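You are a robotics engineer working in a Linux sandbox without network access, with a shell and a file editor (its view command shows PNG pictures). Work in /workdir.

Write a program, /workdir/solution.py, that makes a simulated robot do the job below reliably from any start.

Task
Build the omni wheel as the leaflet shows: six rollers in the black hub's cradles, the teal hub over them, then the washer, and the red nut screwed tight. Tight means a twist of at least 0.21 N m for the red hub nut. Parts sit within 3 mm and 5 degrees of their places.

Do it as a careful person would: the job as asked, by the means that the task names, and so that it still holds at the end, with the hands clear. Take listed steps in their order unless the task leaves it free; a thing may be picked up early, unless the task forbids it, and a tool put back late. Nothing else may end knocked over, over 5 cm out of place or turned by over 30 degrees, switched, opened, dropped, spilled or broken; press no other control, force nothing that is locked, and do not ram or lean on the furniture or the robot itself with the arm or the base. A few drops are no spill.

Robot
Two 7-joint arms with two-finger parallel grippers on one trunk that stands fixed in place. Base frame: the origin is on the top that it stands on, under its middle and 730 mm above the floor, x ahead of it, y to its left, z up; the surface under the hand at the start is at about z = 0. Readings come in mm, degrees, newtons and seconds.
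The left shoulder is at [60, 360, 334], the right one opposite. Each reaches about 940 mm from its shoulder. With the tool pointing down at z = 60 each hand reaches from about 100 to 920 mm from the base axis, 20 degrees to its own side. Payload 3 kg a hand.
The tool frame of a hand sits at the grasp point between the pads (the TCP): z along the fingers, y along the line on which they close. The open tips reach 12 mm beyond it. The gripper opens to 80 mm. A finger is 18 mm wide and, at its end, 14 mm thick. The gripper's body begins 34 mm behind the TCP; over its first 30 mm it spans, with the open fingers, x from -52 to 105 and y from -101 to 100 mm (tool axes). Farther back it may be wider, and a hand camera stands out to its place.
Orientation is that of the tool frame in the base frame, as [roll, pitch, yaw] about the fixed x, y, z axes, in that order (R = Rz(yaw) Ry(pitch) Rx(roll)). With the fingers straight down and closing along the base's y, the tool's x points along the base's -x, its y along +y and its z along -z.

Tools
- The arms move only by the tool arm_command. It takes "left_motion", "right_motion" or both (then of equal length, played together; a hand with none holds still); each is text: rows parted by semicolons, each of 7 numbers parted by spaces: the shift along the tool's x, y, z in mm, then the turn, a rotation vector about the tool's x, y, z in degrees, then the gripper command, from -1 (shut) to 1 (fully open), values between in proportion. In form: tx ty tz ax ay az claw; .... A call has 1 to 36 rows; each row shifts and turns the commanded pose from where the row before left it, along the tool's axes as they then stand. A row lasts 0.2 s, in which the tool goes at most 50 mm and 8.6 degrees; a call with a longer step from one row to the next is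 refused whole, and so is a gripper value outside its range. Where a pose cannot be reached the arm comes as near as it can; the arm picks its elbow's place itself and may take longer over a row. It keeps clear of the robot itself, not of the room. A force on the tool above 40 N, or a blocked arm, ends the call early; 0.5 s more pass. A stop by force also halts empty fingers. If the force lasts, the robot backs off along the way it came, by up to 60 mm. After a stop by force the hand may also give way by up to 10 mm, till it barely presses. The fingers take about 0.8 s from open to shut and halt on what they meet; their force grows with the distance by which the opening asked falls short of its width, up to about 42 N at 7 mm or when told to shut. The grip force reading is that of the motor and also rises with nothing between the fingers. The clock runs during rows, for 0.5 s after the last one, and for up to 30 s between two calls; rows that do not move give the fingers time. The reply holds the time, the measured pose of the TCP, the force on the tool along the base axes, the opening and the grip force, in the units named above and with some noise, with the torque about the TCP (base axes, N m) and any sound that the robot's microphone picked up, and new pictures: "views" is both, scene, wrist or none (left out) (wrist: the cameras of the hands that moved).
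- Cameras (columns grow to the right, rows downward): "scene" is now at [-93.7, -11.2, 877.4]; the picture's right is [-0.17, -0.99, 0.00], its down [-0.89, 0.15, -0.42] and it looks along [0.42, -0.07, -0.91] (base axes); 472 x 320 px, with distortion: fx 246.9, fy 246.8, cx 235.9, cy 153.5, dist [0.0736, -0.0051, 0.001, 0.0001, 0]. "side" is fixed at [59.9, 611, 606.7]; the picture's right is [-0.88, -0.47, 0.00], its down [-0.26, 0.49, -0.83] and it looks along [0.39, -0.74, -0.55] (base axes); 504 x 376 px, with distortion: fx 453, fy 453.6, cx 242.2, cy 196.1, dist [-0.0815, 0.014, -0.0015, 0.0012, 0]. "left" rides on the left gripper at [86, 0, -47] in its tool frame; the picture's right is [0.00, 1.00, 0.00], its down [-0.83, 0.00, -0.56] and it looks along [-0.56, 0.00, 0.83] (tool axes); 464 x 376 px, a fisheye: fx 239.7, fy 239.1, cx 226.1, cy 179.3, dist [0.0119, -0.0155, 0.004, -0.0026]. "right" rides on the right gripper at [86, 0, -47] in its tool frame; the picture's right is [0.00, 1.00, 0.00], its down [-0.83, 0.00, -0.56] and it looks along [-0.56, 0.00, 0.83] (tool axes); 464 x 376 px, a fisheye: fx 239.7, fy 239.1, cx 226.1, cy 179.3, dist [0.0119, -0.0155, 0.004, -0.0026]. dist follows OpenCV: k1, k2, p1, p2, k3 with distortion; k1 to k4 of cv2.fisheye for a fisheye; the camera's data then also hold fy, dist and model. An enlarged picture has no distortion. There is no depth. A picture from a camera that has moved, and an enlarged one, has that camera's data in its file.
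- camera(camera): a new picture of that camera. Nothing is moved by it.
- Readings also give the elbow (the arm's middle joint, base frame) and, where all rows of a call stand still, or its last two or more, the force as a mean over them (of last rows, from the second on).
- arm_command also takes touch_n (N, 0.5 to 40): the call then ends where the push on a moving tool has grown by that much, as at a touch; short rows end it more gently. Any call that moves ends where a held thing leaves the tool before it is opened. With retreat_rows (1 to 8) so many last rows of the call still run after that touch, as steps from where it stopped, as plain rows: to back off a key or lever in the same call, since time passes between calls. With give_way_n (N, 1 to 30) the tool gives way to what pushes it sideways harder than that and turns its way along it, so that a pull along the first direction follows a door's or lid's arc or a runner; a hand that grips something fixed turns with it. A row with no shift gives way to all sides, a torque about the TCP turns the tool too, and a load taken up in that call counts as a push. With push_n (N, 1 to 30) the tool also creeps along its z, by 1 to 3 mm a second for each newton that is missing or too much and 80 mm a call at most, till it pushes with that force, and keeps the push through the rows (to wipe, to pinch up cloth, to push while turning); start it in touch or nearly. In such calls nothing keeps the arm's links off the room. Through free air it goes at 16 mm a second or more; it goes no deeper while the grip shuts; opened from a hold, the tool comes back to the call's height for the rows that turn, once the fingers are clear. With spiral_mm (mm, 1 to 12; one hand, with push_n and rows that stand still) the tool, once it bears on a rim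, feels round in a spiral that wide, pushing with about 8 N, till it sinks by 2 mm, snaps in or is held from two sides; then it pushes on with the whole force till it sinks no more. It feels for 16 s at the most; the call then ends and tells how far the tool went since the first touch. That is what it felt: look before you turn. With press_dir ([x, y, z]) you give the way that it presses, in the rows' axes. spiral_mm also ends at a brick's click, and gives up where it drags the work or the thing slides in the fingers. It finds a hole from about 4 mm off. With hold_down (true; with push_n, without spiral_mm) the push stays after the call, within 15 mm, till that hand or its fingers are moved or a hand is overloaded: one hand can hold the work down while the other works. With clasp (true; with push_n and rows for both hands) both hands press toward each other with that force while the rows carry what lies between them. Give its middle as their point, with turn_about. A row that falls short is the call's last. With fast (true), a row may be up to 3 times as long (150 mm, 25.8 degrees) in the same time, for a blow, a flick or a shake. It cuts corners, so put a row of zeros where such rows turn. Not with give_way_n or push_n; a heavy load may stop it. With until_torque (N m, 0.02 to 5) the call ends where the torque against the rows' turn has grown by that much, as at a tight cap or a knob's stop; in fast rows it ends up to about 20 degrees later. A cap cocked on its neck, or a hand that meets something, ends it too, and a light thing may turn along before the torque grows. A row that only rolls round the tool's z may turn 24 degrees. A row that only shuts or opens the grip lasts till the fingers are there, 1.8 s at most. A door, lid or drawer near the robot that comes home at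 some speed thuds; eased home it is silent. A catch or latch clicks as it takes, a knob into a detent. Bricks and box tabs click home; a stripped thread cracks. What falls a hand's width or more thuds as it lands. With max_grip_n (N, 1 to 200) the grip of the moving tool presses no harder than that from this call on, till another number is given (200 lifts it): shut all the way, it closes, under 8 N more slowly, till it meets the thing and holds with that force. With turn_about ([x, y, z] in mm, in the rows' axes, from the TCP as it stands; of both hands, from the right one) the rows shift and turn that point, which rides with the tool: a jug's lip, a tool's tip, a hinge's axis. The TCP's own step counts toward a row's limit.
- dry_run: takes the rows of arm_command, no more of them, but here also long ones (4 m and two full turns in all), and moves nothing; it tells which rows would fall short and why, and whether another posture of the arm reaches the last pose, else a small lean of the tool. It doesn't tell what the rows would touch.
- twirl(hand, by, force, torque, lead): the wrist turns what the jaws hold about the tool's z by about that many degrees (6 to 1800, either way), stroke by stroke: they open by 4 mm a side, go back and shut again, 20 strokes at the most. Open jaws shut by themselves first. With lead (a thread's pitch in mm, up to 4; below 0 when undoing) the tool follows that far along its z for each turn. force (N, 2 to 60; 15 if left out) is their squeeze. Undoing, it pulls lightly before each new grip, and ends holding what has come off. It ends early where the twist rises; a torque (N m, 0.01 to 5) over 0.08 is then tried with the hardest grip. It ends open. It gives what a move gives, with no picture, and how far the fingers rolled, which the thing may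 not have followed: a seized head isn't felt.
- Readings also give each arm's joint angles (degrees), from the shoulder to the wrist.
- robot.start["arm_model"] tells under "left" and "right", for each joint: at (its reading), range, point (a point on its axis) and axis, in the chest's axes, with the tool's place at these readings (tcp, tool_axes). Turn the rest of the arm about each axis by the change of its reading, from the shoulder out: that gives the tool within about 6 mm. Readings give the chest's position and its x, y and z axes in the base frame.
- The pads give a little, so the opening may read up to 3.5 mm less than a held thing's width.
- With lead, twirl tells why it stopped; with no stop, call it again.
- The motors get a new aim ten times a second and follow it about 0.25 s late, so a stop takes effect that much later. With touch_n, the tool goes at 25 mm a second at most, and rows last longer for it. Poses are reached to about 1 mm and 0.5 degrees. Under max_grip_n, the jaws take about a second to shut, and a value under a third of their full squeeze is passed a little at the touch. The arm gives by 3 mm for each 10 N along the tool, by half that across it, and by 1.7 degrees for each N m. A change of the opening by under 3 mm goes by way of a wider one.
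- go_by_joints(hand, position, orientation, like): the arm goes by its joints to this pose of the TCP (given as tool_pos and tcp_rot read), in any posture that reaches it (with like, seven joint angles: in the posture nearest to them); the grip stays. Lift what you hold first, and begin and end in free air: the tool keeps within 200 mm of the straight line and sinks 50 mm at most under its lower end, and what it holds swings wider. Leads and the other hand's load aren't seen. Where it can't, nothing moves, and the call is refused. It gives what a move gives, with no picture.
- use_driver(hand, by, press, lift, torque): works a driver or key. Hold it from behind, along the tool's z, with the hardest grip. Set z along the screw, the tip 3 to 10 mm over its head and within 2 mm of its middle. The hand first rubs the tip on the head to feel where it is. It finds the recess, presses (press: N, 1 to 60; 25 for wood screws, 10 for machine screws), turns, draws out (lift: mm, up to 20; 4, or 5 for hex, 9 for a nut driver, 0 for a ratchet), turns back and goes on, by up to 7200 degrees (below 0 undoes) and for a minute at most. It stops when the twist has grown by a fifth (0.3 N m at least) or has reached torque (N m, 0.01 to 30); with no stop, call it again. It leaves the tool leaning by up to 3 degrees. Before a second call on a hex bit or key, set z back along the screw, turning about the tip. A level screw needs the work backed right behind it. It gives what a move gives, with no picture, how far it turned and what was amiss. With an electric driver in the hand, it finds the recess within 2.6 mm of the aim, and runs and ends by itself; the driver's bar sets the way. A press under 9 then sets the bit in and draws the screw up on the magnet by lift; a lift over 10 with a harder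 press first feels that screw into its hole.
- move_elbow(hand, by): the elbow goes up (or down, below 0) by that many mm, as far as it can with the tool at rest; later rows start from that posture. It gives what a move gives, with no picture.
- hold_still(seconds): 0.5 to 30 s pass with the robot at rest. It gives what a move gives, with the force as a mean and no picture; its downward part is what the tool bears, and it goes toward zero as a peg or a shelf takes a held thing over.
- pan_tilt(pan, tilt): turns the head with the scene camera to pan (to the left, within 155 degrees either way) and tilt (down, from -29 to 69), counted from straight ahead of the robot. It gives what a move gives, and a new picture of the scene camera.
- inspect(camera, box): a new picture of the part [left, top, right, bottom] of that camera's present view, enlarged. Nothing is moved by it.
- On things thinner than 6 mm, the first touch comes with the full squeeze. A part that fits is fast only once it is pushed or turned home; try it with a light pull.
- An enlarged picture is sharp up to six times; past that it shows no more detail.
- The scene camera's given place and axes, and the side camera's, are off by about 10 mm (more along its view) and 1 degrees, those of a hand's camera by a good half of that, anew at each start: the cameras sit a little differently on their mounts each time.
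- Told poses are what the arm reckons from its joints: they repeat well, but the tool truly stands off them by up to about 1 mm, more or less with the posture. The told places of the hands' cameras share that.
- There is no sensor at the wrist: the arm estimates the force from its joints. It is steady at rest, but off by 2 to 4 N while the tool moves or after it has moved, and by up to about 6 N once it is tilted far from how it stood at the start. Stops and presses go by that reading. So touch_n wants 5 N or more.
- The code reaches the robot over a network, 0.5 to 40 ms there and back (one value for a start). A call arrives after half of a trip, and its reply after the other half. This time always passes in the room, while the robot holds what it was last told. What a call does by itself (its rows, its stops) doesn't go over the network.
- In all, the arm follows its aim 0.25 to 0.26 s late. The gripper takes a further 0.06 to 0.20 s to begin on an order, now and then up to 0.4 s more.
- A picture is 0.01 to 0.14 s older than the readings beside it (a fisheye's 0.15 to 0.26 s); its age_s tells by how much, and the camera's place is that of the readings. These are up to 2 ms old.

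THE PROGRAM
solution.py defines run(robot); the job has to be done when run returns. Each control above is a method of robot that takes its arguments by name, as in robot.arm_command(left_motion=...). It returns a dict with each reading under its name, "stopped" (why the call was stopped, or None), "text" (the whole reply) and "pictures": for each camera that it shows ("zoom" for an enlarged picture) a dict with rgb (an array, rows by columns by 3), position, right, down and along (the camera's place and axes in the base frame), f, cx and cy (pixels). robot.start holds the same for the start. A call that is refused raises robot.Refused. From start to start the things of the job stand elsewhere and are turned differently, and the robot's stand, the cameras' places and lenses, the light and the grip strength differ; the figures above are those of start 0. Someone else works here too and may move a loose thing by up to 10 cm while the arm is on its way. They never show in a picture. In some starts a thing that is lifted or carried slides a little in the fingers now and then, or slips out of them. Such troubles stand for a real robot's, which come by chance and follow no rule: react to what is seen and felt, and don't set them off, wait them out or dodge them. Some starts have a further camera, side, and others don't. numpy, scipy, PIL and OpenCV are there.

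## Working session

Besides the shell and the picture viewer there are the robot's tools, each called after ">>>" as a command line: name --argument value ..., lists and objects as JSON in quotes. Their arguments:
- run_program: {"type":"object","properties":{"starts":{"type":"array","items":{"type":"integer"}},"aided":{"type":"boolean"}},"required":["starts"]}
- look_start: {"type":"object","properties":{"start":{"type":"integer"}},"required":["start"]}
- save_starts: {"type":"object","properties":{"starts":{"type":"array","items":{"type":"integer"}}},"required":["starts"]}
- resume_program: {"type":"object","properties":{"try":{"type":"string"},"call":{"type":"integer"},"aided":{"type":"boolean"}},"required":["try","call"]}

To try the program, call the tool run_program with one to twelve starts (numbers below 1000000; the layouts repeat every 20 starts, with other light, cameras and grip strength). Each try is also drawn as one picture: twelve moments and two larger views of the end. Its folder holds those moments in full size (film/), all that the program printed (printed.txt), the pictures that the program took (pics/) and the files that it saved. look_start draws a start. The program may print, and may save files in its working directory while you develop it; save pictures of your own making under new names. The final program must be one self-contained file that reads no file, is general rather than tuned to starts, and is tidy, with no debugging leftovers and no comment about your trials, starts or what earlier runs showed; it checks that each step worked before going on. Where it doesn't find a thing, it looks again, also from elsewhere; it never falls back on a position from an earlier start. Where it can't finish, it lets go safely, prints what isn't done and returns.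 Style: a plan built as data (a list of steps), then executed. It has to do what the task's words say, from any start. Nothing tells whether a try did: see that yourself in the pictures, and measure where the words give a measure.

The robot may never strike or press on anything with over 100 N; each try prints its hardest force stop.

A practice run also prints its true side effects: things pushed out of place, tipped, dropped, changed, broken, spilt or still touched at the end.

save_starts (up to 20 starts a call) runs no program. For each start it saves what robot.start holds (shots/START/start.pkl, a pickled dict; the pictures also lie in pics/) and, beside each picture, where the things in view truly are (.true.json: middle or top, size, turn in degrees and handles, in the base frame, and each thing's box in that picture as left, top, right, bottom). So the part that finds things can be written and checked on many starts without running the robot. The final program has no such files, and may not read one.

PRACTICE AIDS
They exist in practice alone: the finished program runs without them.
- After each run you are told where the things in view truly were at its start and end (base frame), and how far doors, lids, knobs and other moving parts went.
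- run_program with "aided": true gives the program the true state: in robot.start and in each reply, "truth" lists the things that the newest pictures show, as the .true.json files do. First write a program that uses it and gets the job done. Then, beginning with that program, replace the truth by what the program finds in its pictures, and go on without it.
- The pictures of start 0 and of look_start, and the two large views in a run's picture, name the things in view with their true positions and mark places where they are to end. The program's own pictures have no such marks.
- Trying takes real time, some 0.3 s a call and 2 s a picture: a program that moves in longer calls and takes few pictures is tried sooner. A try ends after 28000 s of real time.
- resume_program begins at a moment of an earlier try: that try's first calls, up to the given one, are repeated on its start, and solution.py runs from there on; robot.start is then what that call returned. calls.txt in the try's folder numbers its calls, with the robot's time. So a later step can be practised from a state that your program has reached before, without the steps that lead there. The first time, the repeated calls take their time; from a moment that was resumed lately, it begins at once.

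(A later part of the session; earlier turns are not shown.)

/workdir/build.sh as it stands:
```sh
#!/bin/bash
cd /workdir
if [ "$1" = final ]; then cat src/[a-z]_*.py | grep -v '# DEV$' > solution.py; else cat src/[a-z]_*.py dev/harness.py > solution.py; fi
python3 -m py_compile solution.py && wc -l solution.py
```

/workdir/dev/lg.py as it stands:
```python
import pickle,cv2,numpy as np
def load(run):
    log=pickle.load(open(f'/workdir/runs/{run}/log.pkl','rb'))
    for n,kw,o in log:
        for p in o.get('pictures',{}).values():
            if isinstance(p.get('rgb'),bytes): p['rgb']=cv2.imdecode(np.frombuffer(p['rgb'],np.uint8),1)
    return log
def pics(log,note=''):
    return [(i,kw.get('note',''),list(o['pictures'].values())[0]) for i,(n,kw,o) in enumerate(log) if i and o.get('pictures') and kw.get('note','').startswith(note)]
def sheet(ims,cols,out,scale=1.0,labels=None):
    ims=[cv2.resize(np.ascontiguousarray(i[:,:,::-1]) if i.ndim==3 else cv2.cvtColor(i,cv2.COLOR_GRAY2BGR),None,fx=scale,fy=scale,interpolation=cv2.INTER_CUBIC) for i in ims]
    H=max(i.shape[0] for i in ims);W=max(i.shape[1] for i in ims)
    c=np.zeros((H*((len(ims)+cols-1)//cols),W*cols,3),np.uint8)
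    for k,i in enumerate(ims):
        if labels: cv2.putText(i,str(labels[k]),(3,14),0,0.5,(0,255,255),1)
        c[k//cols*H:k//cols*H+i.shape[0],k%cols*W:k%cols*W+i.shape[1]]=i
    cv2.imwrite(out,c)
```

```bash
cd /workdir && sed -n 1,280p src/g_job.py
```

```text
# ---------------------------------------------------------------- the job

SQUEEZE = 18.0
TIGHT = 0.21
TIGHTENING_SQUEEZE = 35.0
FULL_SQUEEZE = 200.0
LEAD = 1.25
STROKE = 300.0
LOOKOUTS = [(75, 30, 0), (120, 170, 0), (75, -130, 0), (20, 100, -60)]
ALL_ROUND = [(0, 0, 0), (0, 0, 0), (0, 0.8, 0), (0, -0.8, 0), (0.8, 0, 0), (-0.8, 0, 0)]
FEELERS = {ROLLER: [(0, 0, 0), (0, 0, 0), (0, 0.6, 0), (0, -0.6, 0), (0, 0, 2), (0, 0, -2)],
           TEAL_HUB: ALL_ROUND[:4] + [(0.8, 0, 2), (-0.8, 0, -2)], WASHER: ALL_ROUND, NUT: ALL_ROUND}
HOVER = {ROLLER: 16, TEAL_HUB: 35, WASHER: 25, NUT: 20}
SLACK = {ROLLER: 1.5, TEAL_HUB: 2.0, WASHER: 7.0, NUT: 3.0}
PINS_IN_JAWS, BODY_ON_JAW = 3.0, 7.0
Load = namedtuple('Load', 'kind hold width')


def fit_to_seat(kind, hold):
    """Whether a part held like this can go straight into its seat."""
    if kind is ROLLER:
        return abs(hold[1, 0]) < 0.3 and abs(hold[0, 3]) < 7.5
    return hold[2, 2] < 0


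def high_end(T):
    """For a roller at T in the frame of its seat: its higher end (1 or -1), and the height of that end."""
    x, _, height = max(apply(T, [[15, 0, 0], [-15, 0, 0]]), key=lambda end: end[2])
    return np.sign(x), height


class Job:
    def __init__(self, robot):
        self.robot = robot
        readings = dict(robot.start)
        self.hands = [Hand(robot, name, readings) for name in SIDES]
        self.hand = None
        self.load = None
        self.bench = None
        self.setbacks = 0
        self.threaded = self.tight = self.finished = False
        attach(self)  # DEV

    # ---- moving about

    def other(self, hand):
        return next(h for h in self.hands if h is not hand)

    def planner(self, hand=None, without=None):
        hand = hand or self.hand
        return Planner(self.bench, hand, self.other(hand) if hand is self.hand else None, without)

    def lookout(self, hand):
        """Where the hand looks over the board from; each setback in a row gives another place."""
        x, y, yaw = LOOKOUTS[self.setbacks % len(LOOKOUTS)]
        return downward(self.bench.hub[:3, 3] + [x, y * hand.side, 350], yaw * hand.side) @ turn('y', 26)

    def travel(self, goal, *beyond):
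        path = self.planner().route(goal, beyond=beyond)
        if path is None:
            raise Setback(f'the {self.hand.name} hand has no clear way')
        self.hand.move(path, 40)

    def rise(self, hand):
        """Takes a hand up into free air: by a planned route, or else feeling its way up, outward or inward."""
        if hand.tool[2, 3] > 340:
            return
        path = hand is self.hand and self.planner().route(self.lookout(hand))
        if path:
            return hand.move(path, 40)
        out = unit((hand.tool[:3, 3] - hand.arm.points[1]) * [1, 1, 0])
        for aside in (0, 80, -80):
            hand.follow([pose(out * aside + UP * (360 - hand.tool[2, 3])) @ hand.tool], touch_n=15)
            if hand.tool[2, 3] > 200:
                return
        raise Setback(f'the {hand.name} hand cannot rise')

    def park(self, hand):
        self.rise(hand)
        hand.jump(downward([400, 360 * hand.side, 520], -90 * hand.side))
        if hand is self.hand:
            self.hand = None

    def call_out(self, hand):
        """Brings a hand to the lookout over the board; the other one keeps out of the way."""
        if self.hand not in (None, hand):
            self.park(self.hand)
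        self.hand = hand
        self.rise(hand)
        hand.jump(self.lookout(hand))
        if not hand.calibrated:
            self.calibrate()
            self.call_out(hand)

    # ---- looking

    def find_kit(self):
        for hand in sorted(self.hands, key=lambda h: -h.tool[2, 3]):
            self.park(hand)
        for pan, tilt in ((0, 64), (30, 60), (-30, 60)):
            view = View(self.robot.pan_tilt(pan=pan, tilt=tilt)['pictures']['scene'])
            board = find_board(view)
            if board is not None:
                self.bench = Bench(board @ pose([8, 0, 0]))
                self.bench.bulky = find_bulky(view, self.bench.hub)
                return
        raise Setback('the kit board is not in sight')

    def ring_view(self, reach):
        """A picture of the white ring round the black hub, and the ring's middle."""
        guess = apply(self.bench.hub, [0, 0, BOARD_TOP])
        view = self.hand.zoom(guess + circle(RING_RADIUS + reach))
        middle = fit_ring(view, search_ring(view, guess, reach))
        if middle is None:
            raise Setback('the ring round the hub is not in sight')
        return view, middle

    def calibrate(self):
        """Learns how the hand's camera sits, and from that the poses of the hub and the leaflet."""
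        hand, bench = self.hand, self.bench
        hand.open(80)
        wide = hand.view()
        sightings = [self.ring_view(70)]
        bench.shift_hub(sightings[0][1])
        if bench.leaflet is None:
            bench.leaflet = find_leaflet(wide, bench.hub)
        if bench.leaflet is None:
            raise Setback('the leaflet is not in sight')
        out = (bench.hub[:3, 3] - hand.arm.points[1]) * [1, 1, 0]
        spot = bench.hub[:3, 3] + unit(out) * max(0, 385 - norm(out))
        for roll, height, further in ((-90, 150, 80), (-45, 90, 0), (0, 170, 0), (90, 150, 80), (170, 95, 0)):
            self.travel(downward(spot + UP * height + further * unit(out), bearing(out) - roll * hand.side))
            sightings.append(self.ring_view(25))
        hand.mount, middle, discord = fit_mount(*zip(*sightings))
        bench.shift_hub(middle)
        wide.pose = wide.told @ hand.mount
        yaw, leaflet = board_yaw(wide, bench.hub), find_leaflet(wide, bench.hub)
        print(hand.name, 'mount', hand.mount[:3, 3], rotvec(hand.mount), 'hub', middle, round(discord, 2), 'yaw', yaw)  # DEV
        if discord > 1 or yaw is None:
            raise Setback('the pictures of the board do not agree')
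        bench.place_hub(pose(bench.hub[:3, 3]) @ turn('z', yaw))
        if leaflet is not None:
            bench.leaflet = leaflet
        hand.calibrated = True

    def survey(self):
        """Looks over the whole board; after a round of setbacks, with the other hand."""
        hand = self.hand or self.hands[0]
        self.call_out(self.other(hand) if self.setbacks and self.setbacks % len(LOOKOUTS) == 0 else hand)
        middle = self.ring_view(110)[1]
        print('   ring off', middle - self.bench.hub[:3, 3])  # DEV
        if norm(middle[:2] - self.bench.hub[:2, 3]) > 8:
            self.bench.shift_hub(middle)
            self.hand.calibrated = False
            self.call_out(self.hand)
        self.bench.update(self.hand)
        show(self.bench)  # DEV

    def look_at_hub(self):
        """Measures the pose of the black hub from close by: by the ring round it, and by its jaws while they show."""
        hand, bench = self.hand, self.bench
        guess = apply(bench.hub, [0, 0, BOARD_TOP])
        view = hand.zoom(guess + circle(RING_RADIUS + 6))
        middle = fit_ring(view, guess, doubt=0.3)
        if middle is None:
            hand.calibrated = False
            raise Setback('the ring round the hub is not where it was')
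        bench.shift_hub(middle)
        nest = raised(bench.hub, middle[2] - BOARD_TOP)
        parts = bench.parts + ([Part(self.load.kind, hand.tool @ self.load.hold)] if self.load else [])
        screens = [body for part in parts for body in part.kind.bodies(part.pose)]
        play, match = fit_edges(view, JAW_EDGES, nest, screens + hand.fingers() + [apply(nest, SPINDLE_BODY)])
        print('   hub', middle, 'play', play[:2, 3], round(bearing(play[:3, 0]), 2), round(match, 2))  # DEV
        if match > 0.55:
            bench.play = play
        return nest @ bench.play

    def look_again(self, part):
        """The part as the hand's camera sees it from close by."""
        hand, bench, kind = self.hand, self.bench, part.kind
        view = hand.zoom(ball_about(part.pose[:3, 3], kind.radius + 12))
        if kind is WASHER and bench.on_wheel(part.pose):
            T, share = fit_part(view, kind, part.pose, near_to(part.pose, 5, 25), hand.fingers(), [6], kind.attitudes)
        else:
            belief = near_to(part.pose, 2, 10) if kind is WASHER else bench.lies(kind)
            T, share = fit_part(view, kind, part.pose, belief, hand.fingers())
        bench.forget(part)
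        if share < 0.85 and kind is not WASHER:
            score = kind.colour(view.rgb) * ~bench.shadows(view, kind, 1)
            found = bench.search(view, kind, part.pose[:3, 3], score, hand.fingers())
            if found is not None:
                T, share = max((T, share), fit_part(view, kind, found, belief, hand.fingers(), (1, 0.6)), key=lambda fit: fit[1])
        compare('close', kind, T, share)  # DEV
        if share < kind.sure:
            raise Setback(f'the {kind.name} is not where it was')
        bench.parts.append(Part(kind, bench.bedded(view, T) if kind is WASHER else levelled(kind, T)))
        return bench.parts[-1]

    def look_in_hand(self):
        """Measures where the load sits in the tool's frame."""
        hand, (kind, hold, width) = self.hand, self.load
        if not hand.holds(width):
            raise Setback(f'the {kind.name} is not in the fingers')
        expected = hand.tool @ hold
        view = hand.zoom(ball_about(expected[:3, 3], kind.radius + 12))
        for reaches, shift, swing in (((4, 3, 2, 1, 0.6), 3, 8), ((9, 7, 5, 3, 2, 1, 0.6), 6, 20)):
            T, share = fit_part(view, kind, expected, near_to(expected, shift, swing), hand.fingers(), reaches)
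            compare('held', kind, T, share, hand)  # DEV
            if share > kind.sure:
                self.load = Load(kind, inv(hand.tool) @ T, width)
                return
        raise Setback(f'the {kind.name} is not seen well in the fingers')

    def look_at_seat(self, kind, seat):
        """Checks that a part that was just let go of is in its seat."""
        view = self.hand.zoom(ball_about(seat[:3, 3], kind.radius + 8))
        T, share = fit_part(view, kind, seat, near_to(seat, 2, 10), self.hand.fingers())
        compare('seated', kind, T, share)  # DEV
        if share < kind.sure or (kind is WASHER and tinted(view, T)):
            raise Setback(f'the {kind.name} is not seen in its place')
        self.bench.parts.append(Part(kind, seat if sits_in(kind, T, seat) else levelled(kind, T)))
        if not self.bench.seated(self.bench.parts[-1]):
            raise Setback(f'the {kind.name} does not sit right')

    def look_at_nut(self):
        """Measures how high the nut is on its thread."""
        bench, seat = self.bench, self.bench.seats(NUT)[0]
        halfway = raised(seat, (NUT_HOME - seat[2, 3]) / 2)
        view = self.hand.zoom(ball_about(halfway[:3, 3], NUT.radius + 12))
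        T, share = fit_part(view, NUT, halfway, near_to(halfway, np.array([0.2, 0.2, 6]), 3), self.hand.fingers())
        compare('nut', NUT, T, share)  # DEV
        bench.parts = [part for part in bench.parts if part.kind is not NUT]
        if share < NUT.sure:
            raise Setback('the nut is not seen on its thread')
        bench.parts.append(Part(NUT, raised(seat, T[2, 3] - seat[2, 3])))
        return T[2, 3]

    # ---- choosing

    def choose(self, parts, direct):
        """The best hand, part and grasp for taking one of the parts to a seat, or else to a spare place, or None."""
        options = []
        for hand, part in itertools.product(sorted(self.hands, key=lambda h: h is not self.hand), parts):
            kind, planner, drops = part.kind, self.planner(hand, part), {}
            places = self.bench.free_seats(kind) if direct else planner.spare_places(kind, self.hands)
            choices = [grip for grip in kind.grips if not direct or fit_to_seat(kind, grip.hold)]
            for grasp in itertools.islice(planner.grasps(part, choices), 60 if places else 0):
                grip = grasp.grip
                if id(grip) not in drops:
                    drops[id(grip)] = next(planner.drops(kind, grip.hold, grip.width, places), None)
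                if drops[id(grip)]:
                    options.append((grasp.cost + drops[id(grip)].cost + 2 * (hand is not self.hand), hand, part, grasp))
                    break
            if options and options[-1][0] < 5:
                break
        return min(options, key=lambda option: option[0])[1:] if options else None

    def next_move(self, kind):
        """What to pick up next: a part for its seat if that can be done, else one to lay elsewhere first."""
        bench = self.bench
        wanted, covering = bench.loose(kind), bench.on_top(kind)
        if covering and self.threaded:
            raise Setback(f'the {kind.name} is missing under the nut')
        plain = min(kind.grips, key=lambda grip: grip.cost)
        open_to = [hand for hand in self.hands
                   if next(self.planner(hand).drops(kind, plain.hold, plain.width, bench.free_seats(kind)), None)]
        crowding = [] if open_to else bench.near([bench.hub], HUB_ROOM, kind)
        neighbours = bench.near([part.pose for part in wanted], 45, kind)
        ways = [(0, wanted, True), (12, crowding, False), (13, wanted, False), (20, neighbours, False)]
        best = (np.inf, None)
        for detour, parts, direct in [(0, covering, False)] if covering else ways:
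            choice = self.choose(parts, direct) if detour < best[0] else None
            if choice and detour + choice[2].cost < best[0]:
                best = (detour + choice[2].cost, choice)
        if best[1] is None:
            raise Setback(f'neither hand can get at the {kind.name}')
        return best[1]
```

```bash
cd /workdir && sed -n 281,540p src/g_job.py
```

```text
    # ---- handling

    def approach(self, part, grasp):
        """Brings the open fingers before the part; tells the part as seen from there, and the grasp for it."""
        hand = self.hand
        hand.open(grasp.opening)
        for _ in range(4):
            self.travel(backed(grasp.tool, STAND_OFF), grasp.tool)
            part = self.look_again(part)
            planner = self.planner(without=part)
            grasp = next(itertools.chain(planner.grasps(part, [grasp.grip], hand.tool),
                                         planner.grasps(part, part.kind.grips, hand.tool)), None)
            if grasp is None:
                break
            if abs(grasp.opening - hand.opening) > 2:
                hand.open(grasp.opening)
            if max(apart(backed(grasp.tool, STAND_OFF), hand.tool)) < 15:
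                return part, grasp
        raise Setback(f'the {part.kind.name} cannot be taken this way')

    def pick(self, part, grasp):
        hand, kind = self.hand, part.kind
        try:
            part, grasp = self.approach(part, grasp)
            hand.move([backed(grasp.tool, STAND_OFF), backed(grasp.tool, 20)], 10)
            hand.follow([backed(grasp.tool, 17), backed(grasp.tool, -grasp.grip.deeper)], 3, touch_n=8)
            self.bench.forget(part)
            if apart(hand.tool, grasp.tool)[0] > 2.8:
                raise Setback(f'the fingers met something on the way to the {kind.name}')
            hold = inv(hand.tool) @ swung(part.pose, grasp.grip.skew)
            hand.shut(SQUEEZE)
            print('   gripped', round(hand.opening, 1), hand.read('grasp_force'))  # DEV
            if not hand.holds(grasp.grip.width):
                hand.open(grasp.opening)
                raise Setback(f'the fingers did not close on the {kind.name}')
            self.load = Load(kind, hold, grasp.grip.width)
            hand.move([backed(hand.tool, STAND_OFF)], 10)
            self.look_in_hand()
        except Setback:
            hand.failed_grasps.append(grasp.tool)
            raise

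    def carry(self, places, height):
        """Brings the load to a height over one of the places; tells that place, or None if there is no way."""
        planner, (kind, hold, width) = self.planner(), self.load
        cloud = balls(apply(hold, kind.balls[:, :3]), 1.0)
        for drop in itertools.islice(planner.drops(kind, hold, width, places, self.hand.tool), 16 if places else 0):
            path = planner.route(raised(drop.tool, height), cloud, [drop.tool])
            if path:
                self.hand.move(path, 40)
                return drop.place
        return None

    def let_go(self):
        self.hand.open(max(self.load.width, self.hand.opening) + 5)
        self.load = None
        self.hand.move([backed(self.hand.tool, STAND_OFF)], 8)

    def lay_aside(self):
        hand, kind = self.hand, self.load.kind
        place = self.carry(self.planner().spare_places(kind, self.hands), 35)
        if place is None:
            raise Setback(f'there is no place to lay the {kind.name} down')
        with contextlib.suppress(Setback):
            self.look_in_hand()
        goal = place @ inv(self.load.hold)
        hand.move([raised(goal, 20)], 10)
        hand.follow([raised(goal, 0.3)], 3, touch_n=6)
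        self.let_go()
        self.bench.parts.append(Part(kind, place))

    def set_in(self, place):
        """Lowers the load into its seat, trying a little to each side where it will not go down."""
        hand, bench, kind = self.hand, self.bench, self.load.kind
        seat = min(kind.seats, key=lambda seat: norm((bench.hub @ seat - place)[:3, 3]))
        symmetry = inv(bench.hub @ seat) @ place
        hub = self.look_at_hub()
        self.look_in_hand()
        feelers, along, slack = list(FEELERS[kind]), 0.0, SLACK[kind]
        for _ in range(7):
            x, y, yaw = feelers[0]
            goal = hub @ seat @ nudge([x + along, y, 0, 0, 0, yaw]) @ symmetry @ inv(self.load.hold)
            if self.planner().room_to_drop(kind, goal, self.load.width) < -BRUSH:
                break
            hand.move([raised(goal, HOVER[kind] + 8), raised(goal, HOVER[kind])], 5)
            before = hand.tool  # DEV
            hand.follow([raised(goal, HOVER[kind] - 1), raised(goal, -3)], 2, touch_n=7)
            print('   lowered', (inv(hub @ seat) @ pose(before[:3, 3] - goal[:3, 3]) @ hub @ seat)[:2, 3], (inv(hub @ seat) @ pose(hand.tool[:3, 3] - goal[:3, 3]) @ hub @ seat)[:3, 3], hand.read('ft_force'), 'lean', leans(goal[None]), 'feeler', x + along, y, yaw)  # DEV
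            if not hand.holds(self.load.width):
                raise Setback(f'the {kind.name} slipped out of the fingers')
            if hand.tool[2, 3] - goal[2, 3] < slack:
                self.let_go()
                return self.look_at_seat(kind, bench.hub @ seat)
            stuck = inv(hub @ seat) @ hand.tool
            hand.move([raised(goal, HOVER[kind] + 10)], 5)
            hub = self.look_at_hub()
            self.look_in_hand()
            end, height = high_end(stuck @ self.load.hold)
            if kind is ROLLER and height > BODY_ON_JAW:
                along -= 0.7 * end
            elif kind is ROLLER and height < PINS_IN_JAWS and slack < PINS_IN_JAWS:
                slack = PINS_IN_JAWS
            else:
                feelers = feelers[1:] + feelers[:1]
        raise Setback(f'the {kind.name} will not go into its place')

    # ---- the steps

    def fit(self, kind):
        """Makes one move towards having all the parts of this kind in their seats."""
        bench = self.bench
        self.survey()
        if kind is WASHER and not any(part.kind is WASHER for part in bench.parts):
            bench.find_washer(self.hand)
        if bench.filled(kind) or not all(map(bench.filled, KINDS[:KINDS.index(kind)])):
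            return
        if not bench.loose(kind):
            raise Setback(f'the {kind.name} is not in sight')
        for part in bench.loose(kind):
            if bench.on_wheel(part.pose):
                self.travel(downward(part.pose[:3, 3] + UP * 60, bearing(-self.hand.tool[:3, 0])))
                self.look_again(part)
        hand, part, grasp = self.next_move(kind)
        print('plan', hand.name, part.kind.name, part.pose[:3, 3], 'cost', round(grasp.cost, 1), 'lean', leans(grasp.tool[None]), 'grip', round(grasp.grip.cost, 1), grasp.opening)  # DEV
        if hand is not self.hand:
            self.call_out(hand)
        self.pick(part, grasp)
        ready = part.kind is kind and fit_to_seat(kind, self.load.hold)
        place = self.carry(bench.free_seats(kind), HOVER[kind] + 10) if ready else None
        if place is None:
            self.lay_aside()
        else:
            self.set_in(place)

    def take_nut(self, height, squeeze, wound):
        """Winds the open hand back to this wrist angle, and grips the nut, which stands at this height, from above."""
        hand = self.hand
        hand.open(37)
        hand.roll(wound - hand.wrist)
        hand.settle(downward(self.bench.hub[:3, 3] + UP * (height + 9), bearing(-hand.tool[:3, 0])))
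        hand.shut(squeeze)
        tell('take', hand)  # DEV
        if not hand.holds(28):
            raise Setback('the fingers did not close on the nut')

    def nut_resists(self, height):
        """Turns the nut on as far as the pads carry it, and feels whether it then stands a twist of TIGHT."""
        self.take_nut(height, TIGHTENING_SQUEEZE, -65)
        self.hand.roll(120)
        self.take_nut(height, FULL_SQUEEZE, -15)
        felt = self.hand.roll(18, rate=3, until_torque=TIGHT)
        print('    felt', felt)  # DEV
        return felt

    def tighten(self):
        """Runs the nut down its thread until it resists time after time, and ends on a turn in which the pads slip."""
        bench = self.bench
        hand = max(self.hands, key=lambda h: norm(bench.hub[:2, 3] - h.arm.points[1][:2]))
        if hand is not self.hand or not hand.calibrated or self.setbacks:
            self.call_out(hand)
        hand.open(37)
        self.travel(downward(bench.seats(NUT)[0][:3, 3] + UP * STAND_OFF, bearing(-hand.tool[:3, 0])))
        self.look_at_hub()
        height = float(np.clip(self.look_at_nut(), NUT_HOME, NUT.seats[0][2, 3]))
        hand.move([downward(bench.hub[:3, 3] + UP * (height + 25), bearing(-hand.tool[:3, 0]))], 10)
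        self.threaded, resists = True, False
        for _ in range(12):
            self.take_nut(height, SQUEEZE + 6, -STROKE / 2)
            sink = min(LEAD * STROKE / 360, height - NUT_HOME)
            height -= sink
            stopped = hand.roll(STROKE, sink=sink, until_torque=0.18)
            resists = (stopped or sink == 0) and all(self.nut_resists(height) for _ in range(3))
            if resists:
                self.take_nut(height, TIGHTENING_SQUEEZE, -30)
                hand.roll(60)
                break
        hand.open(37)
        hand.move([backed(hand.tool, STAND_OFF)], 8)
        if self.look_at_nut() > NUT_HOME + 2:
            raise Setback('the nut has not come down to the washer')
        if not resists:
            raise Setback(f'the nut does not resist a twist of {TIGHT} N m')
        self.tight = True

    def finish(self):
        """Looks the wheel over once more and takes the hands away."""
        self.survey()
        self.park(self.hand)
        self.finished = True

    def recover(self):
        """Gets the hand empty and away from the parts."""
        hand = self.hand
        if hand is None:
            return
        if self.load and hand.opening > 5:
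            try:
                return self.lay_aside()
            except Setback:
                if self.load and hand.opening > 5:
                    hand.follow([raised(hand.tool, TIP - hand.tool[2, 3])], 5, touch_n=6)
        self.load = None
        if hand.claw == -1:
            hand.open(hand.opening + 10 if hand.opening > 5 else 5)
        if self.planner().clearance([hand.tool], gripper(hand.opening)) < 15 or hand.tool[2, 3] < 40:
            hand.follow([backed(hand.tool, STAND_OFF)], 8, touch_n=15)


Step = namedtuple('Step', 'what done do moves')


def plan_for(job):
    def fitting(what, kind, moves):
        return Step(what, lambda: job.bench.filled(kind), lambda: job.fit(kind), moves)

    return [
        Step('find the kit', lambda: job.bench is not None, job.find_kit, 3),
        fitting('six rollers in the cradles', ROLLER, 45),
        fitting('teal hub over the rollers', TEAL_HUB, 16),
        fitting('washer on the teal hub', WASHER, 16),
        fitting('red nut on the thread', NUT, 16),
        Step('nut screwed tight', lambda: job.tight, job.tighten, 4),
        Step('hands clear', lambda: job.finished, job.finish, 5),
    ]


def run(robot):
    """Always works on the first step that is not done, so a step that comes undone is taken up again."""
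    job = Job(robot)
    plan = plan_for(job)
    moves = Counter()
    troubles = (Setback, robot.Refused)
    while True:
        step = next((step for step in plan if not step.done()), None)
        if step is None:
            print('The wheel is built and its nut is tight.')
            return
        if moves[step.what] == step.moves:
            break
        moves[step.what] += 1
        job.finished = False
        try:
            step.do()
            job.setbacks = 0
        except troubles as trouble:
            print(f'{step.what}: {trouble}')
            job.setbacks += 1
            with contextlib.suppress(*troubles):
                job.recover()
    if job.hand is not None:
        with contextlib.suppress(*troubles):
            job.park(job.hand)
    print('Not done:', '; '.join(step.what for step in plan[plan.index(step):-1]) or step.what)
```

```bash
cd /workdir && ls runs | tail -20 && echo 042_start1045 > dev/resume.txt && ./build.sh && cat /tmp/v.py /tmp/c.py && sed -n 328,336p runs/042_start1045/calls.txt
```

```text
039_start1027
039_start1029
039_start1032
039_start1035
039_start1038
040_start1021
040_start1024
040_start1030
040_start1033
040_start1034
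040_start1036
040_start1039
040_start1043
041_start1043
042_start1040
042_start1045
042_start1046
042_start1049
042_start1051
042_start1057
2050 solution.py
import sys,pickle; sys.path.insert(0,'/workdir/dev'); import lg, numpy as np
log=lg.load(sys.argv[1]); a,b=int(sys.argv[2]),int(sys.argv[3])
P=[(i,p) for i,n,p in lg.pics(log) if a<=i<=b]
print([(i,p['rgb'].shape) for i,p in P])
lg.sheet([np.clip((p['rgb']/255.)**0.6*255,0,255).astype(np.uint8) for i,p in P],int(sys.argv[4]),'/tmp/v.png',float(sys.argv[5]),[i for i,p in P])
import sys; sys.path.insert(0,'/workdir/dev')
import lg, numpy as np
log=lg.load(sys.argv[1])
for i in range(int(sys.argv[2]),int(sys.argv[3])):
    n,kw,o=log[i]
    h='left' if any('left' in str(k)+str(v)[:10] for k,v in kw.items() if k!='state') else 'right'
    print(i,n,h,{k:(str(v)[:70]) for k,v in kw.items() if k not in('state','note')} if len(sys.argv)>4 else '',o.get(h+'_tool_pos'),o.get(h+'_tcp_rot'),o.get(h+'_ft_force'),o.get(h+'_opening'),o.get(h+'_joint angles') if len(sys.argv)>4 else '',(o.get('stopped') or '')[:50], [l for l in o['text'].split('\n') if 'reach' in l][:1] if 'text' in o else '')
328 529.4 s dry_run
329 532.5 s arm_command
330 534.2 s arm_command
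331 536.9 s arm_command
332 538.4 s arm_command
333 538.5 s dry_run
334 543.0 s arm_command
335 544.0 s go_by_joints
336 544.9 s arm_command
```

>>> resume_program --try "042_start1045" --call 332 --aided true

```text
start 1045: the program ran to its end; ended at 995 s after 266 calls; force stops 0; side effects: none; picture: runs/043_start1045/film.png
truly, at the start (base frame, mm): orange roller middle [413.0, 10.0, 18.0], turned 173.0 degrees; orange roller middle [197.0, 138.0, 10.0], turned 146.0 degrees; orange roller middle [431.0, 79.0, 13.0], turned 176.0 degrees; orange roller middle [257.0, 372.0, 10.0], turned -135.0 degrees; orange roller middle [244.0, 213.0, 18.0], turned 56.0 degrees; orange roller middle [238.0, 83.0, 18.0], turned -171.0 degrees; teal upper hub middle [272.0, -133.0, 19.0], turned 91.0 degrees; steel hub washer middle [368.0, -215.0, 19.0], turned -90.0 degrees; red hub nut middle [451.0, -164.0, 7.0], turned 116.0 degrees; leaflet middle [590.0, 33.0, 133.0], turned -92.0 degrees; orange club t-shirt middle [586.0, -400.0, 39.0], its own corners (two of the hem, then the upper outer ends) [[667.0, -405.0, 6.0], [591.0, -423.0, 5.0], [570.0, -302.0, 5.0], [647.0, -473.0, 7.0]], the middle of its top edge [494.0, -347.0, 6.0], 17% lying open; gray shirt tote middle [595.0, -390.0, 43.0], turned 90.0 degrees; black lower hub middle [328.0, 30.0, 31.0], turned -90.0 degrees
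truly, at the end (base frame, mm): orange roller middle [364.0, 9.0, 19.0], turned 60.0 degrees; orange roller middle [328.0, 72.0, 19.0], turned -180.0 degrees; orange roller middle [292.0, 9.0, 19.0], turned -60.0 degrees; orange roller middle [364.0, 51.0, 19.0], turned 120.0 degrees; orange roller middle [292.0, 51.0, 19.0], turned 60.0 degrees; orange roller middle [328.0, -13.0, 19.0], turned 180.0 degrees; teal upper hub middle [328.0, 30.0, 30.0], turned 90.0 degrees; steel hub washer middle [327.0, 30.0, 39.0], turned -80.0 degrees; red hub nut middle [451.0, -164.0, 7.0], turned 116.0 degrees
lowered 1 picks 1 cpu 83 {'restored 042_start1045 332 538.4 538.4': 1, 'the fingers met something on the way to the nut': 5, 'neither hand can get at the nut': 1, 'the nut cannot be taken this way': 10, 'red nut on the thread; nut screwed tight': 1}
```

```bash
cd /workdir && cut -c1-260 runs/043_start1045/debug.txt | head -120
```

```text
restored 042_start1045 332 538.4 538.4
   ring off [-0.55 -0.28  8.06]
   seen nut [ 450.8 -163.2    6.5] yaw -19.3 tilt 0.1 | err [-0.2  0.8 -0.5] true yaw 116.0 tilt 0 z [0.0, 13.0]
[7] survey t=544 cpu=2: 8 parts, 7 seated
   [8] find washer [ 366.5 -214.    18.1] yaw 0.2 tilt 3.8 share 0.41 | err [  31.5 -206.   -11.9] true yaw -89.0 tilt 3 z [28.0, 32.0]
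   [9] find washer [329.2  33.   38.8] yaw 0.3 tilt 1.2 share 0.58 | err [-5.8 41.   8.8] true yaw -89.0 tilt 3 z [28.0, 32.0]
   tile [   0. -120.    0.] 0.46 [326.26 -11.17  30.5 ]
   [11] find washer [324.8  -8.4  30. ] yaw -0.0 tilt 2.7 share 0.50 | err [-10.2  -0.4  -0. ] true yaw -89.0 tilt 3 z [28.0, 32.0]
   tile [ 150. -120.    0.] 0.26 [ 433.42 -147.15    1.5 ]
   tile [   0. -270.    0.] 0.24 [ 405.37 -241.79    9.5 ]
   tile [ 0. 30.  0.] 0.95 [333.74  -6.63  30.5 ]
   [15] find washer [334.1  -7.2  30.4] yaw -0.0 tilt 0.8 share 1.24 | err [-0.9  0.8  0.4] true yaw -89.0 tilt 3 z [28.0, 32.0]
   [18] close washer [334.5  -6.8  30.8] yaw 0.0 tilt 2.9 share 1.15 | err [-0.5  1.2  0.8] true yaw -89.0 tilt 3 z [28.0, 32.0]
plan left washer [334.55  -6.83  30.78] cost 4.3 lean [0.] grip 2.0 38.0
   [22] close washer [334.4  -7.4  30.4] yaw 0.0 tilt 2.4 share 1.12 | err [-0.6  0.6  0.4] true yaw -89.0 tilt 3 z [28.0, 32.0]
   [24] arm_command stopped: stopped in row 10 (left hand): touch
   gripped 26.7 17.7
   [27] held washer [333.7  -8.1  70.3] yaw 0.0 tilt 2.4 share 0.92 | err [-0.3  0.9  0.3] true yaw -85.0 tilt 2 z [68.0, 72.0] in hand [-0.48 -0.69 10.97] axis [ -1.4  -1.8 -57.3]
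   hub [327.73  30.66   8.56] play [0. 0.] 0.0 0.0
   [31] held washer [327.5  30.8  73.6] yaw 0.4 tilt 0.1 share 0.97 | err [-0.5  0.8  0.6] true yaw -84.0 tilt 0 z [72.0, 75.0] in hand [-1.07 -0.48 11.01] axis [ -1.1  -1.7 -57.3]
   [33] arm_command stopped: stopped in row 16 (left hand): touch
   lowered [ 0.26 -0.26] [ 0.16 -0.96 -0.33] [0.3, -0.4, 3.1] lean [2.06] feeler 0.0 0 0
   [36] seated washer [327.2  30.4  38.7] yaw 0.3 tilt 0.8 share 1.04 | err [ 0.2  0.4 -0.3] true yaw -80.0 tilt 0 z [37.0, 40.0]
   ring off [-0.6   0.11  8.13]
   seen nut [ 450.8 -162.9    6.6] yaw -103.5 tilt 1.0 | err [-0.2  1.1 -0.4] true yaw 116.0 tilt 0 z [0.0, 13.0]
[43] survey t=593 cpu=16: 9 parts, 8 seated
plan left nut [ 450.83 -162.95    6.61] cost 51.9 lean [36.] grip 12.3 33.0
   [47] close nut [ 451.5 -163.     7. ] yaw -109.9 tilt 2.9 share 0.87 | err [ 0.5  1.  -0. ] true yaw 116.0 tilt 0 z [0.0, 13.0]
   [49] arm_command stopped: stopped in row 7 (left hand): touch
red nut on the thread: the fingers met something on the way to the nut
   ring off [-0.63 -0.2   8.71]
   seen nut [ 450.9 -163.1    6.7] yaw -99.7 tilt 1.7 | err [-0.1  0.9 -0.3] true yaw 116.0 tilt 0 z [0.0, 13.0]
[57] survey t=616 cpu=19: 9 parts, 8 seated
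red nut on the thread: neither hand can get at the nut
   ring off [-0.83  0.09  8.03]
   seen nut [ 450.8 -162.9    8.5] yaw 143.2 tilt 15.1 | err [-0.2  1.1  1.5] true yaw 116.0 tilt 0 z [0.0, 13.0]
[62] survey t=622 cpu=22: 9 parts, 8 seated
plan right nut [ 450.8  -162.92    8.53] cost 44.8 lean [41.36] grip 9.7 33.0
   [70] close nut [ 451.1 -164.2    6.1] yaw 133.1 tilt 2.2 share 0.97 | err [ 0.1 -0.2 -0.9] true yaw 116.0 tilt 0 z [0.0, 13.0]
red nut on the thread: the nut cannot be taken this way
   ring off [-0.23 -1.06  7.81]
   seen nut [ 449.8 -164.7    8. ] yaw -2.7 tilt 10.9 | err [-1.2 -0.7  1. ] true yaw 116.0 tilt 0 z [0.0, 13.0]
[77] survey t=649 cpu=26: 9 parts, 8 seated
plan right nut [ 449.85 -164.67    8.03] cost 46.7 lean [40.85] grip 4.3 33.0
   [81] close nut [ 451.  -164.     6.1] yaw -11.3 tilt 0.2 share 0.87 | err [-0.  -0.  -0.9] true yaw 116.0 tilt 0 z [0.0, 13.0]
red nut on the thread: the nut cannot be taken this way
   ring off [-0.69  0.19  8.15]
   seen nut [ 450.6 -163.     6.6] yaw -80.8 tilt 0.7 | err [-0.4  1.  -0.4] true yaw 116.0 tilt 0 z [0.0, 13.0]
[90] survey t=672 cpu=30: 9 parts, 8 seated
plan right nut [ 450.58 -163.      6.58] cost 56.6 lean [45.] grip 11.5 33.0
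   [98] close nut [ 451.1 -164.2    6.4] yaw -70.3 tilt 0.4 share 0.84 | err [ 0.1 -0.2 -0.6] true yaw 116.0 tilt 0 z [0.0, 13.0]
red nut on the thread: the nut cannot be taken this way
   ring off [-0.81 -0.95  8.67]
   seen nut [ 450.2 -164.3    7.6] yaw -4.1 tilt 7.6 | err [-0.8 -0.3  0.6] true yaw 116.0 tilt 0 z [0.0, 13.0]
[105] survey t=698 cpu=34: 9 parts, 8 seated
plan left nut [ 450.19 -164.32    7.63] cost 54.2 lean [36.] grip 10.6 33.0
   [113] close nut [ 450.7 -163.3    7. ] yaw -2.0 tilt 2.6 share 0.87 | err [-0.3  0.7 -0. ] true yaw 116.0 tilt 0 z [0.0, 13.0]
   [115] arm_command stopped: stopped in row 7 (left hand): touch
red nut on the thread: the fingers met something on the way to the nut
   ring off [-0.7  -0.05  7.86]
   seen nut [ 450.9 -163.2    8.5] yaw 137.9 tilt 14.9 | err [-0.1  0.8  1.5] true yaw 116.0 tilt 0 z [0.0, 13.0]
[123] survey t=730 cpu=38: 9 parts, 8 seated
plan left nut [ 450.85 -163.24    8.51] cost 52.5 lean [31.95] grip 8.8 33.0
   [127] close nut [ 450.6 -162.4    6.5] yaw 125.6 tilt 4.5 share 0.92 | err [-0.4  1.6 -0.5] true yaw 116.0 tilt 0 z [0.0, 13.0]
red nut on the thread: the nut cannot be taken this way
   ring off [-0.44  0.33  8.26]
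   seen nut [ 450.7 -162.5    6.6] yaw -4.5 tilt 1.2 | err [-0.3  1.5 -0.4] true yaw 116.0 tilt 0 z [0.0, 13.0]
[134] survey t=750 cpu=42: 9 parts, 8 seated
plan right nut [ 450.66 -162.49    6.64] cost 62.7 lean [45.] grip 11.5 33.0
   [142] close nut [ 450.8 -164.     6.7] yaw -58.9 tilt 2.8 share 0.88 | err [-0.2 -0.  -0.3] true yaw 116.0 tilt 0 z [0.0, 13.0]
   [144] arm_command stopped: stopped in row 6 (right hand): touch
red nut on the thread: the fingers met something on the way to the nut
   ring off [-0.83  0.    8.16]
   seen nut [ 450.6 -163.1    6.6] yaw -12.5 tilt 0.8 | err [-0.4  0.9 -0.4] true yaw 116.0 tilt 0 z [0.0, 13.0]
[154] survey t=788 cpu=47: 9 parts, 8 seated
plan left nut [ 450.55 -163.12    6.59] cost 64.0 lean [36.] grip 12.3 33.0
   [158] close nut [ 450.  -163.8    7.6] yaw 87.1 tilt 8.0 share 0.84 | err [-1.   0.2  0.6] true yaw 116.0 tilt 0 z [0.0, 13.0]
red nut on the thread: the nut cannot be taken this way
   ring off [-0.78 -0.25  8.87]
   seen nut [ 450.6 -163.4    6.7] yaw -16.2 tilt 1.6 | err [-0.4  0.6 -0.3] true yaw 116.0 tilt 0 z [0.0, 13.0]
[165] survey t=807 cpu=52: 9 parts, 8 seated
plan left nut [ 450.57 -163.37    6.72] cost 67.3 lean [36.] grip 12.3 33.0
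   [169] close nut [ 450.8 -162.8    6.5] yaw -15.8 tilt 0.0 share 0.95 | err [-0.2  1.2 -0.5] true yaw 116.0 tilt 0 z [0.0, 13.0]
red nut on the thread: the nut cannot be taken this way
   ring off [-0.63  0.05  8.03]
   seen nut [ 450.9 -163.2    8.4] yaw 2.5 tilt 14.0 | err [-0.1  0.8  1.4] true yaw 116.0 tilt 0 z [0.0, 13.0]
[177] survey t=834 cpu=57: 9 parts, 8 seated
plan right nut [ 450.92 -163.16    8.4 ] cost 55.9 lean [42.88] grip 3.0 33.0
   [185] close nut [ 451.1 -163.9    6.5] yaw 94.6 tilt 2.7 share 0.88 | err [ 0.1  0.1 -0.5] true yaw 116.0 tilt 0 z [0.0, 13.0]
red nut on the thread: the nut cannot be taken this way
   ring off [-0.11 -1.38  7.93]
   seen nut [ 450.4 -164.8    8.6] yaw 11.3 tilt 15.6 | err [-0.6 -0.8  1.6] true yaw 116.0 tilt 0 z [0.0, 13.0]
[192] survey t=861 cpu=62: 9 parts, 8 seated
plan right nut [ 450.43 -164.83    8.56] cost 61.8 lean [42.48] grip 4.3 33.0
   [196] close nut [ 451.3 -164.     5.9] yaw 16.3 tilt 7.6 share 0.89 | err [ 0.3 -0.  -1.1] true yaw 116.0 tilt 0 z [0.0, 13.0]
red nut on the thread: the nut cannot be taken this way
   ring off [-0.74  0.18  8.03]
   seen nut [ 450.5 -163.1    6.6] yaw -33.4 tilt 0.7 | err [-0.5  0.9 -0.4] true yaw 116.0 tilt 0 z [0.0, 13.0]
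[205] survey t=884 cpu=65: 9 parts, 8 seated
plan right nut [ 450.47 -163.1     6.57] cost 75.2 lean [45.] grip 11.5 33.0
   [213] close nut [ 450.9 -164.3    6.3] yaw -36.4 tilt 2.4 share 0.85 | err [-0.1 -0.3 -0.7] true yaw 116.0 tilt 0 z [0.0, 13.0]
   [215] arm_command stopped: stopped in row 7 (right hand): touch
red nut on the thread: the fingers met something on the way to the nut
   ring off [-0.34 -0.59  8.57]
   seen nut [ 450.6 -164.1    7.6] yaw -4.6 tilt 7.3 | err [-0.4 -0.1  0.6] true yaw 116.0 tilt 0 z [0.0, 13.0]
[223] survey t=916 cpu=69: 9 parts, 8 seated
plan right nut [ 450.56 -164.13    7.56] cost 78.1 lean [45.] grip 11.5 33.0
   [227] close nut [ 451.  -164.3    6.2] yaw -4.3 tilt 0.3 share 0.93 | err [-0.  -0.3 -0.8] true yaw 116.0 tilt 0 z [0.0, 13.0]
red nut on the thread: the nut cannot be taken this way
   ring off [-0.65 -0.91  8.39]
   seen nut [ 450.  -164.     6.7] yaw -160.2 tilt 1.3 | err [-1.   0.  -0.3] true yaw 116.0 tilt 0 z [0.0, 13.0]
[234] survey t=933 cpu=73: 9 parts, 8 seated
plan left nut [ 450.04 -163.99    6.67] cost 71.7 lean [36.] grip 12.3 33.0
   [242] close nut [ 451.1 -163.4    6.9] yaw -2.0 tilt 2.2 share 0.82 | err [ 0.1  0.6 -0.1] true yaw 116.0 tilt 0 z [0.0, 13.0]
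   [244] arm_command stopped: stopped in row 7 (left hand): touch
red nut on the thread: the fingers met something on the way to the nut
   ring off [-0.52  0.74  8.13]
   seen nut [ 450.5 -161.9    6.6] yaw -80.0 tilt 1.1 | err [-0.5  2.1 -0.4] true yaw 116.0 tilt 0 z [0.0, 13.0]
[252] survey t=969 cpu=78: 9 parts, 8 seated
plan right nut [ 450.48 -161.92    6.65] cost 81.2 lean [45.] grip 11.5 33.0
```

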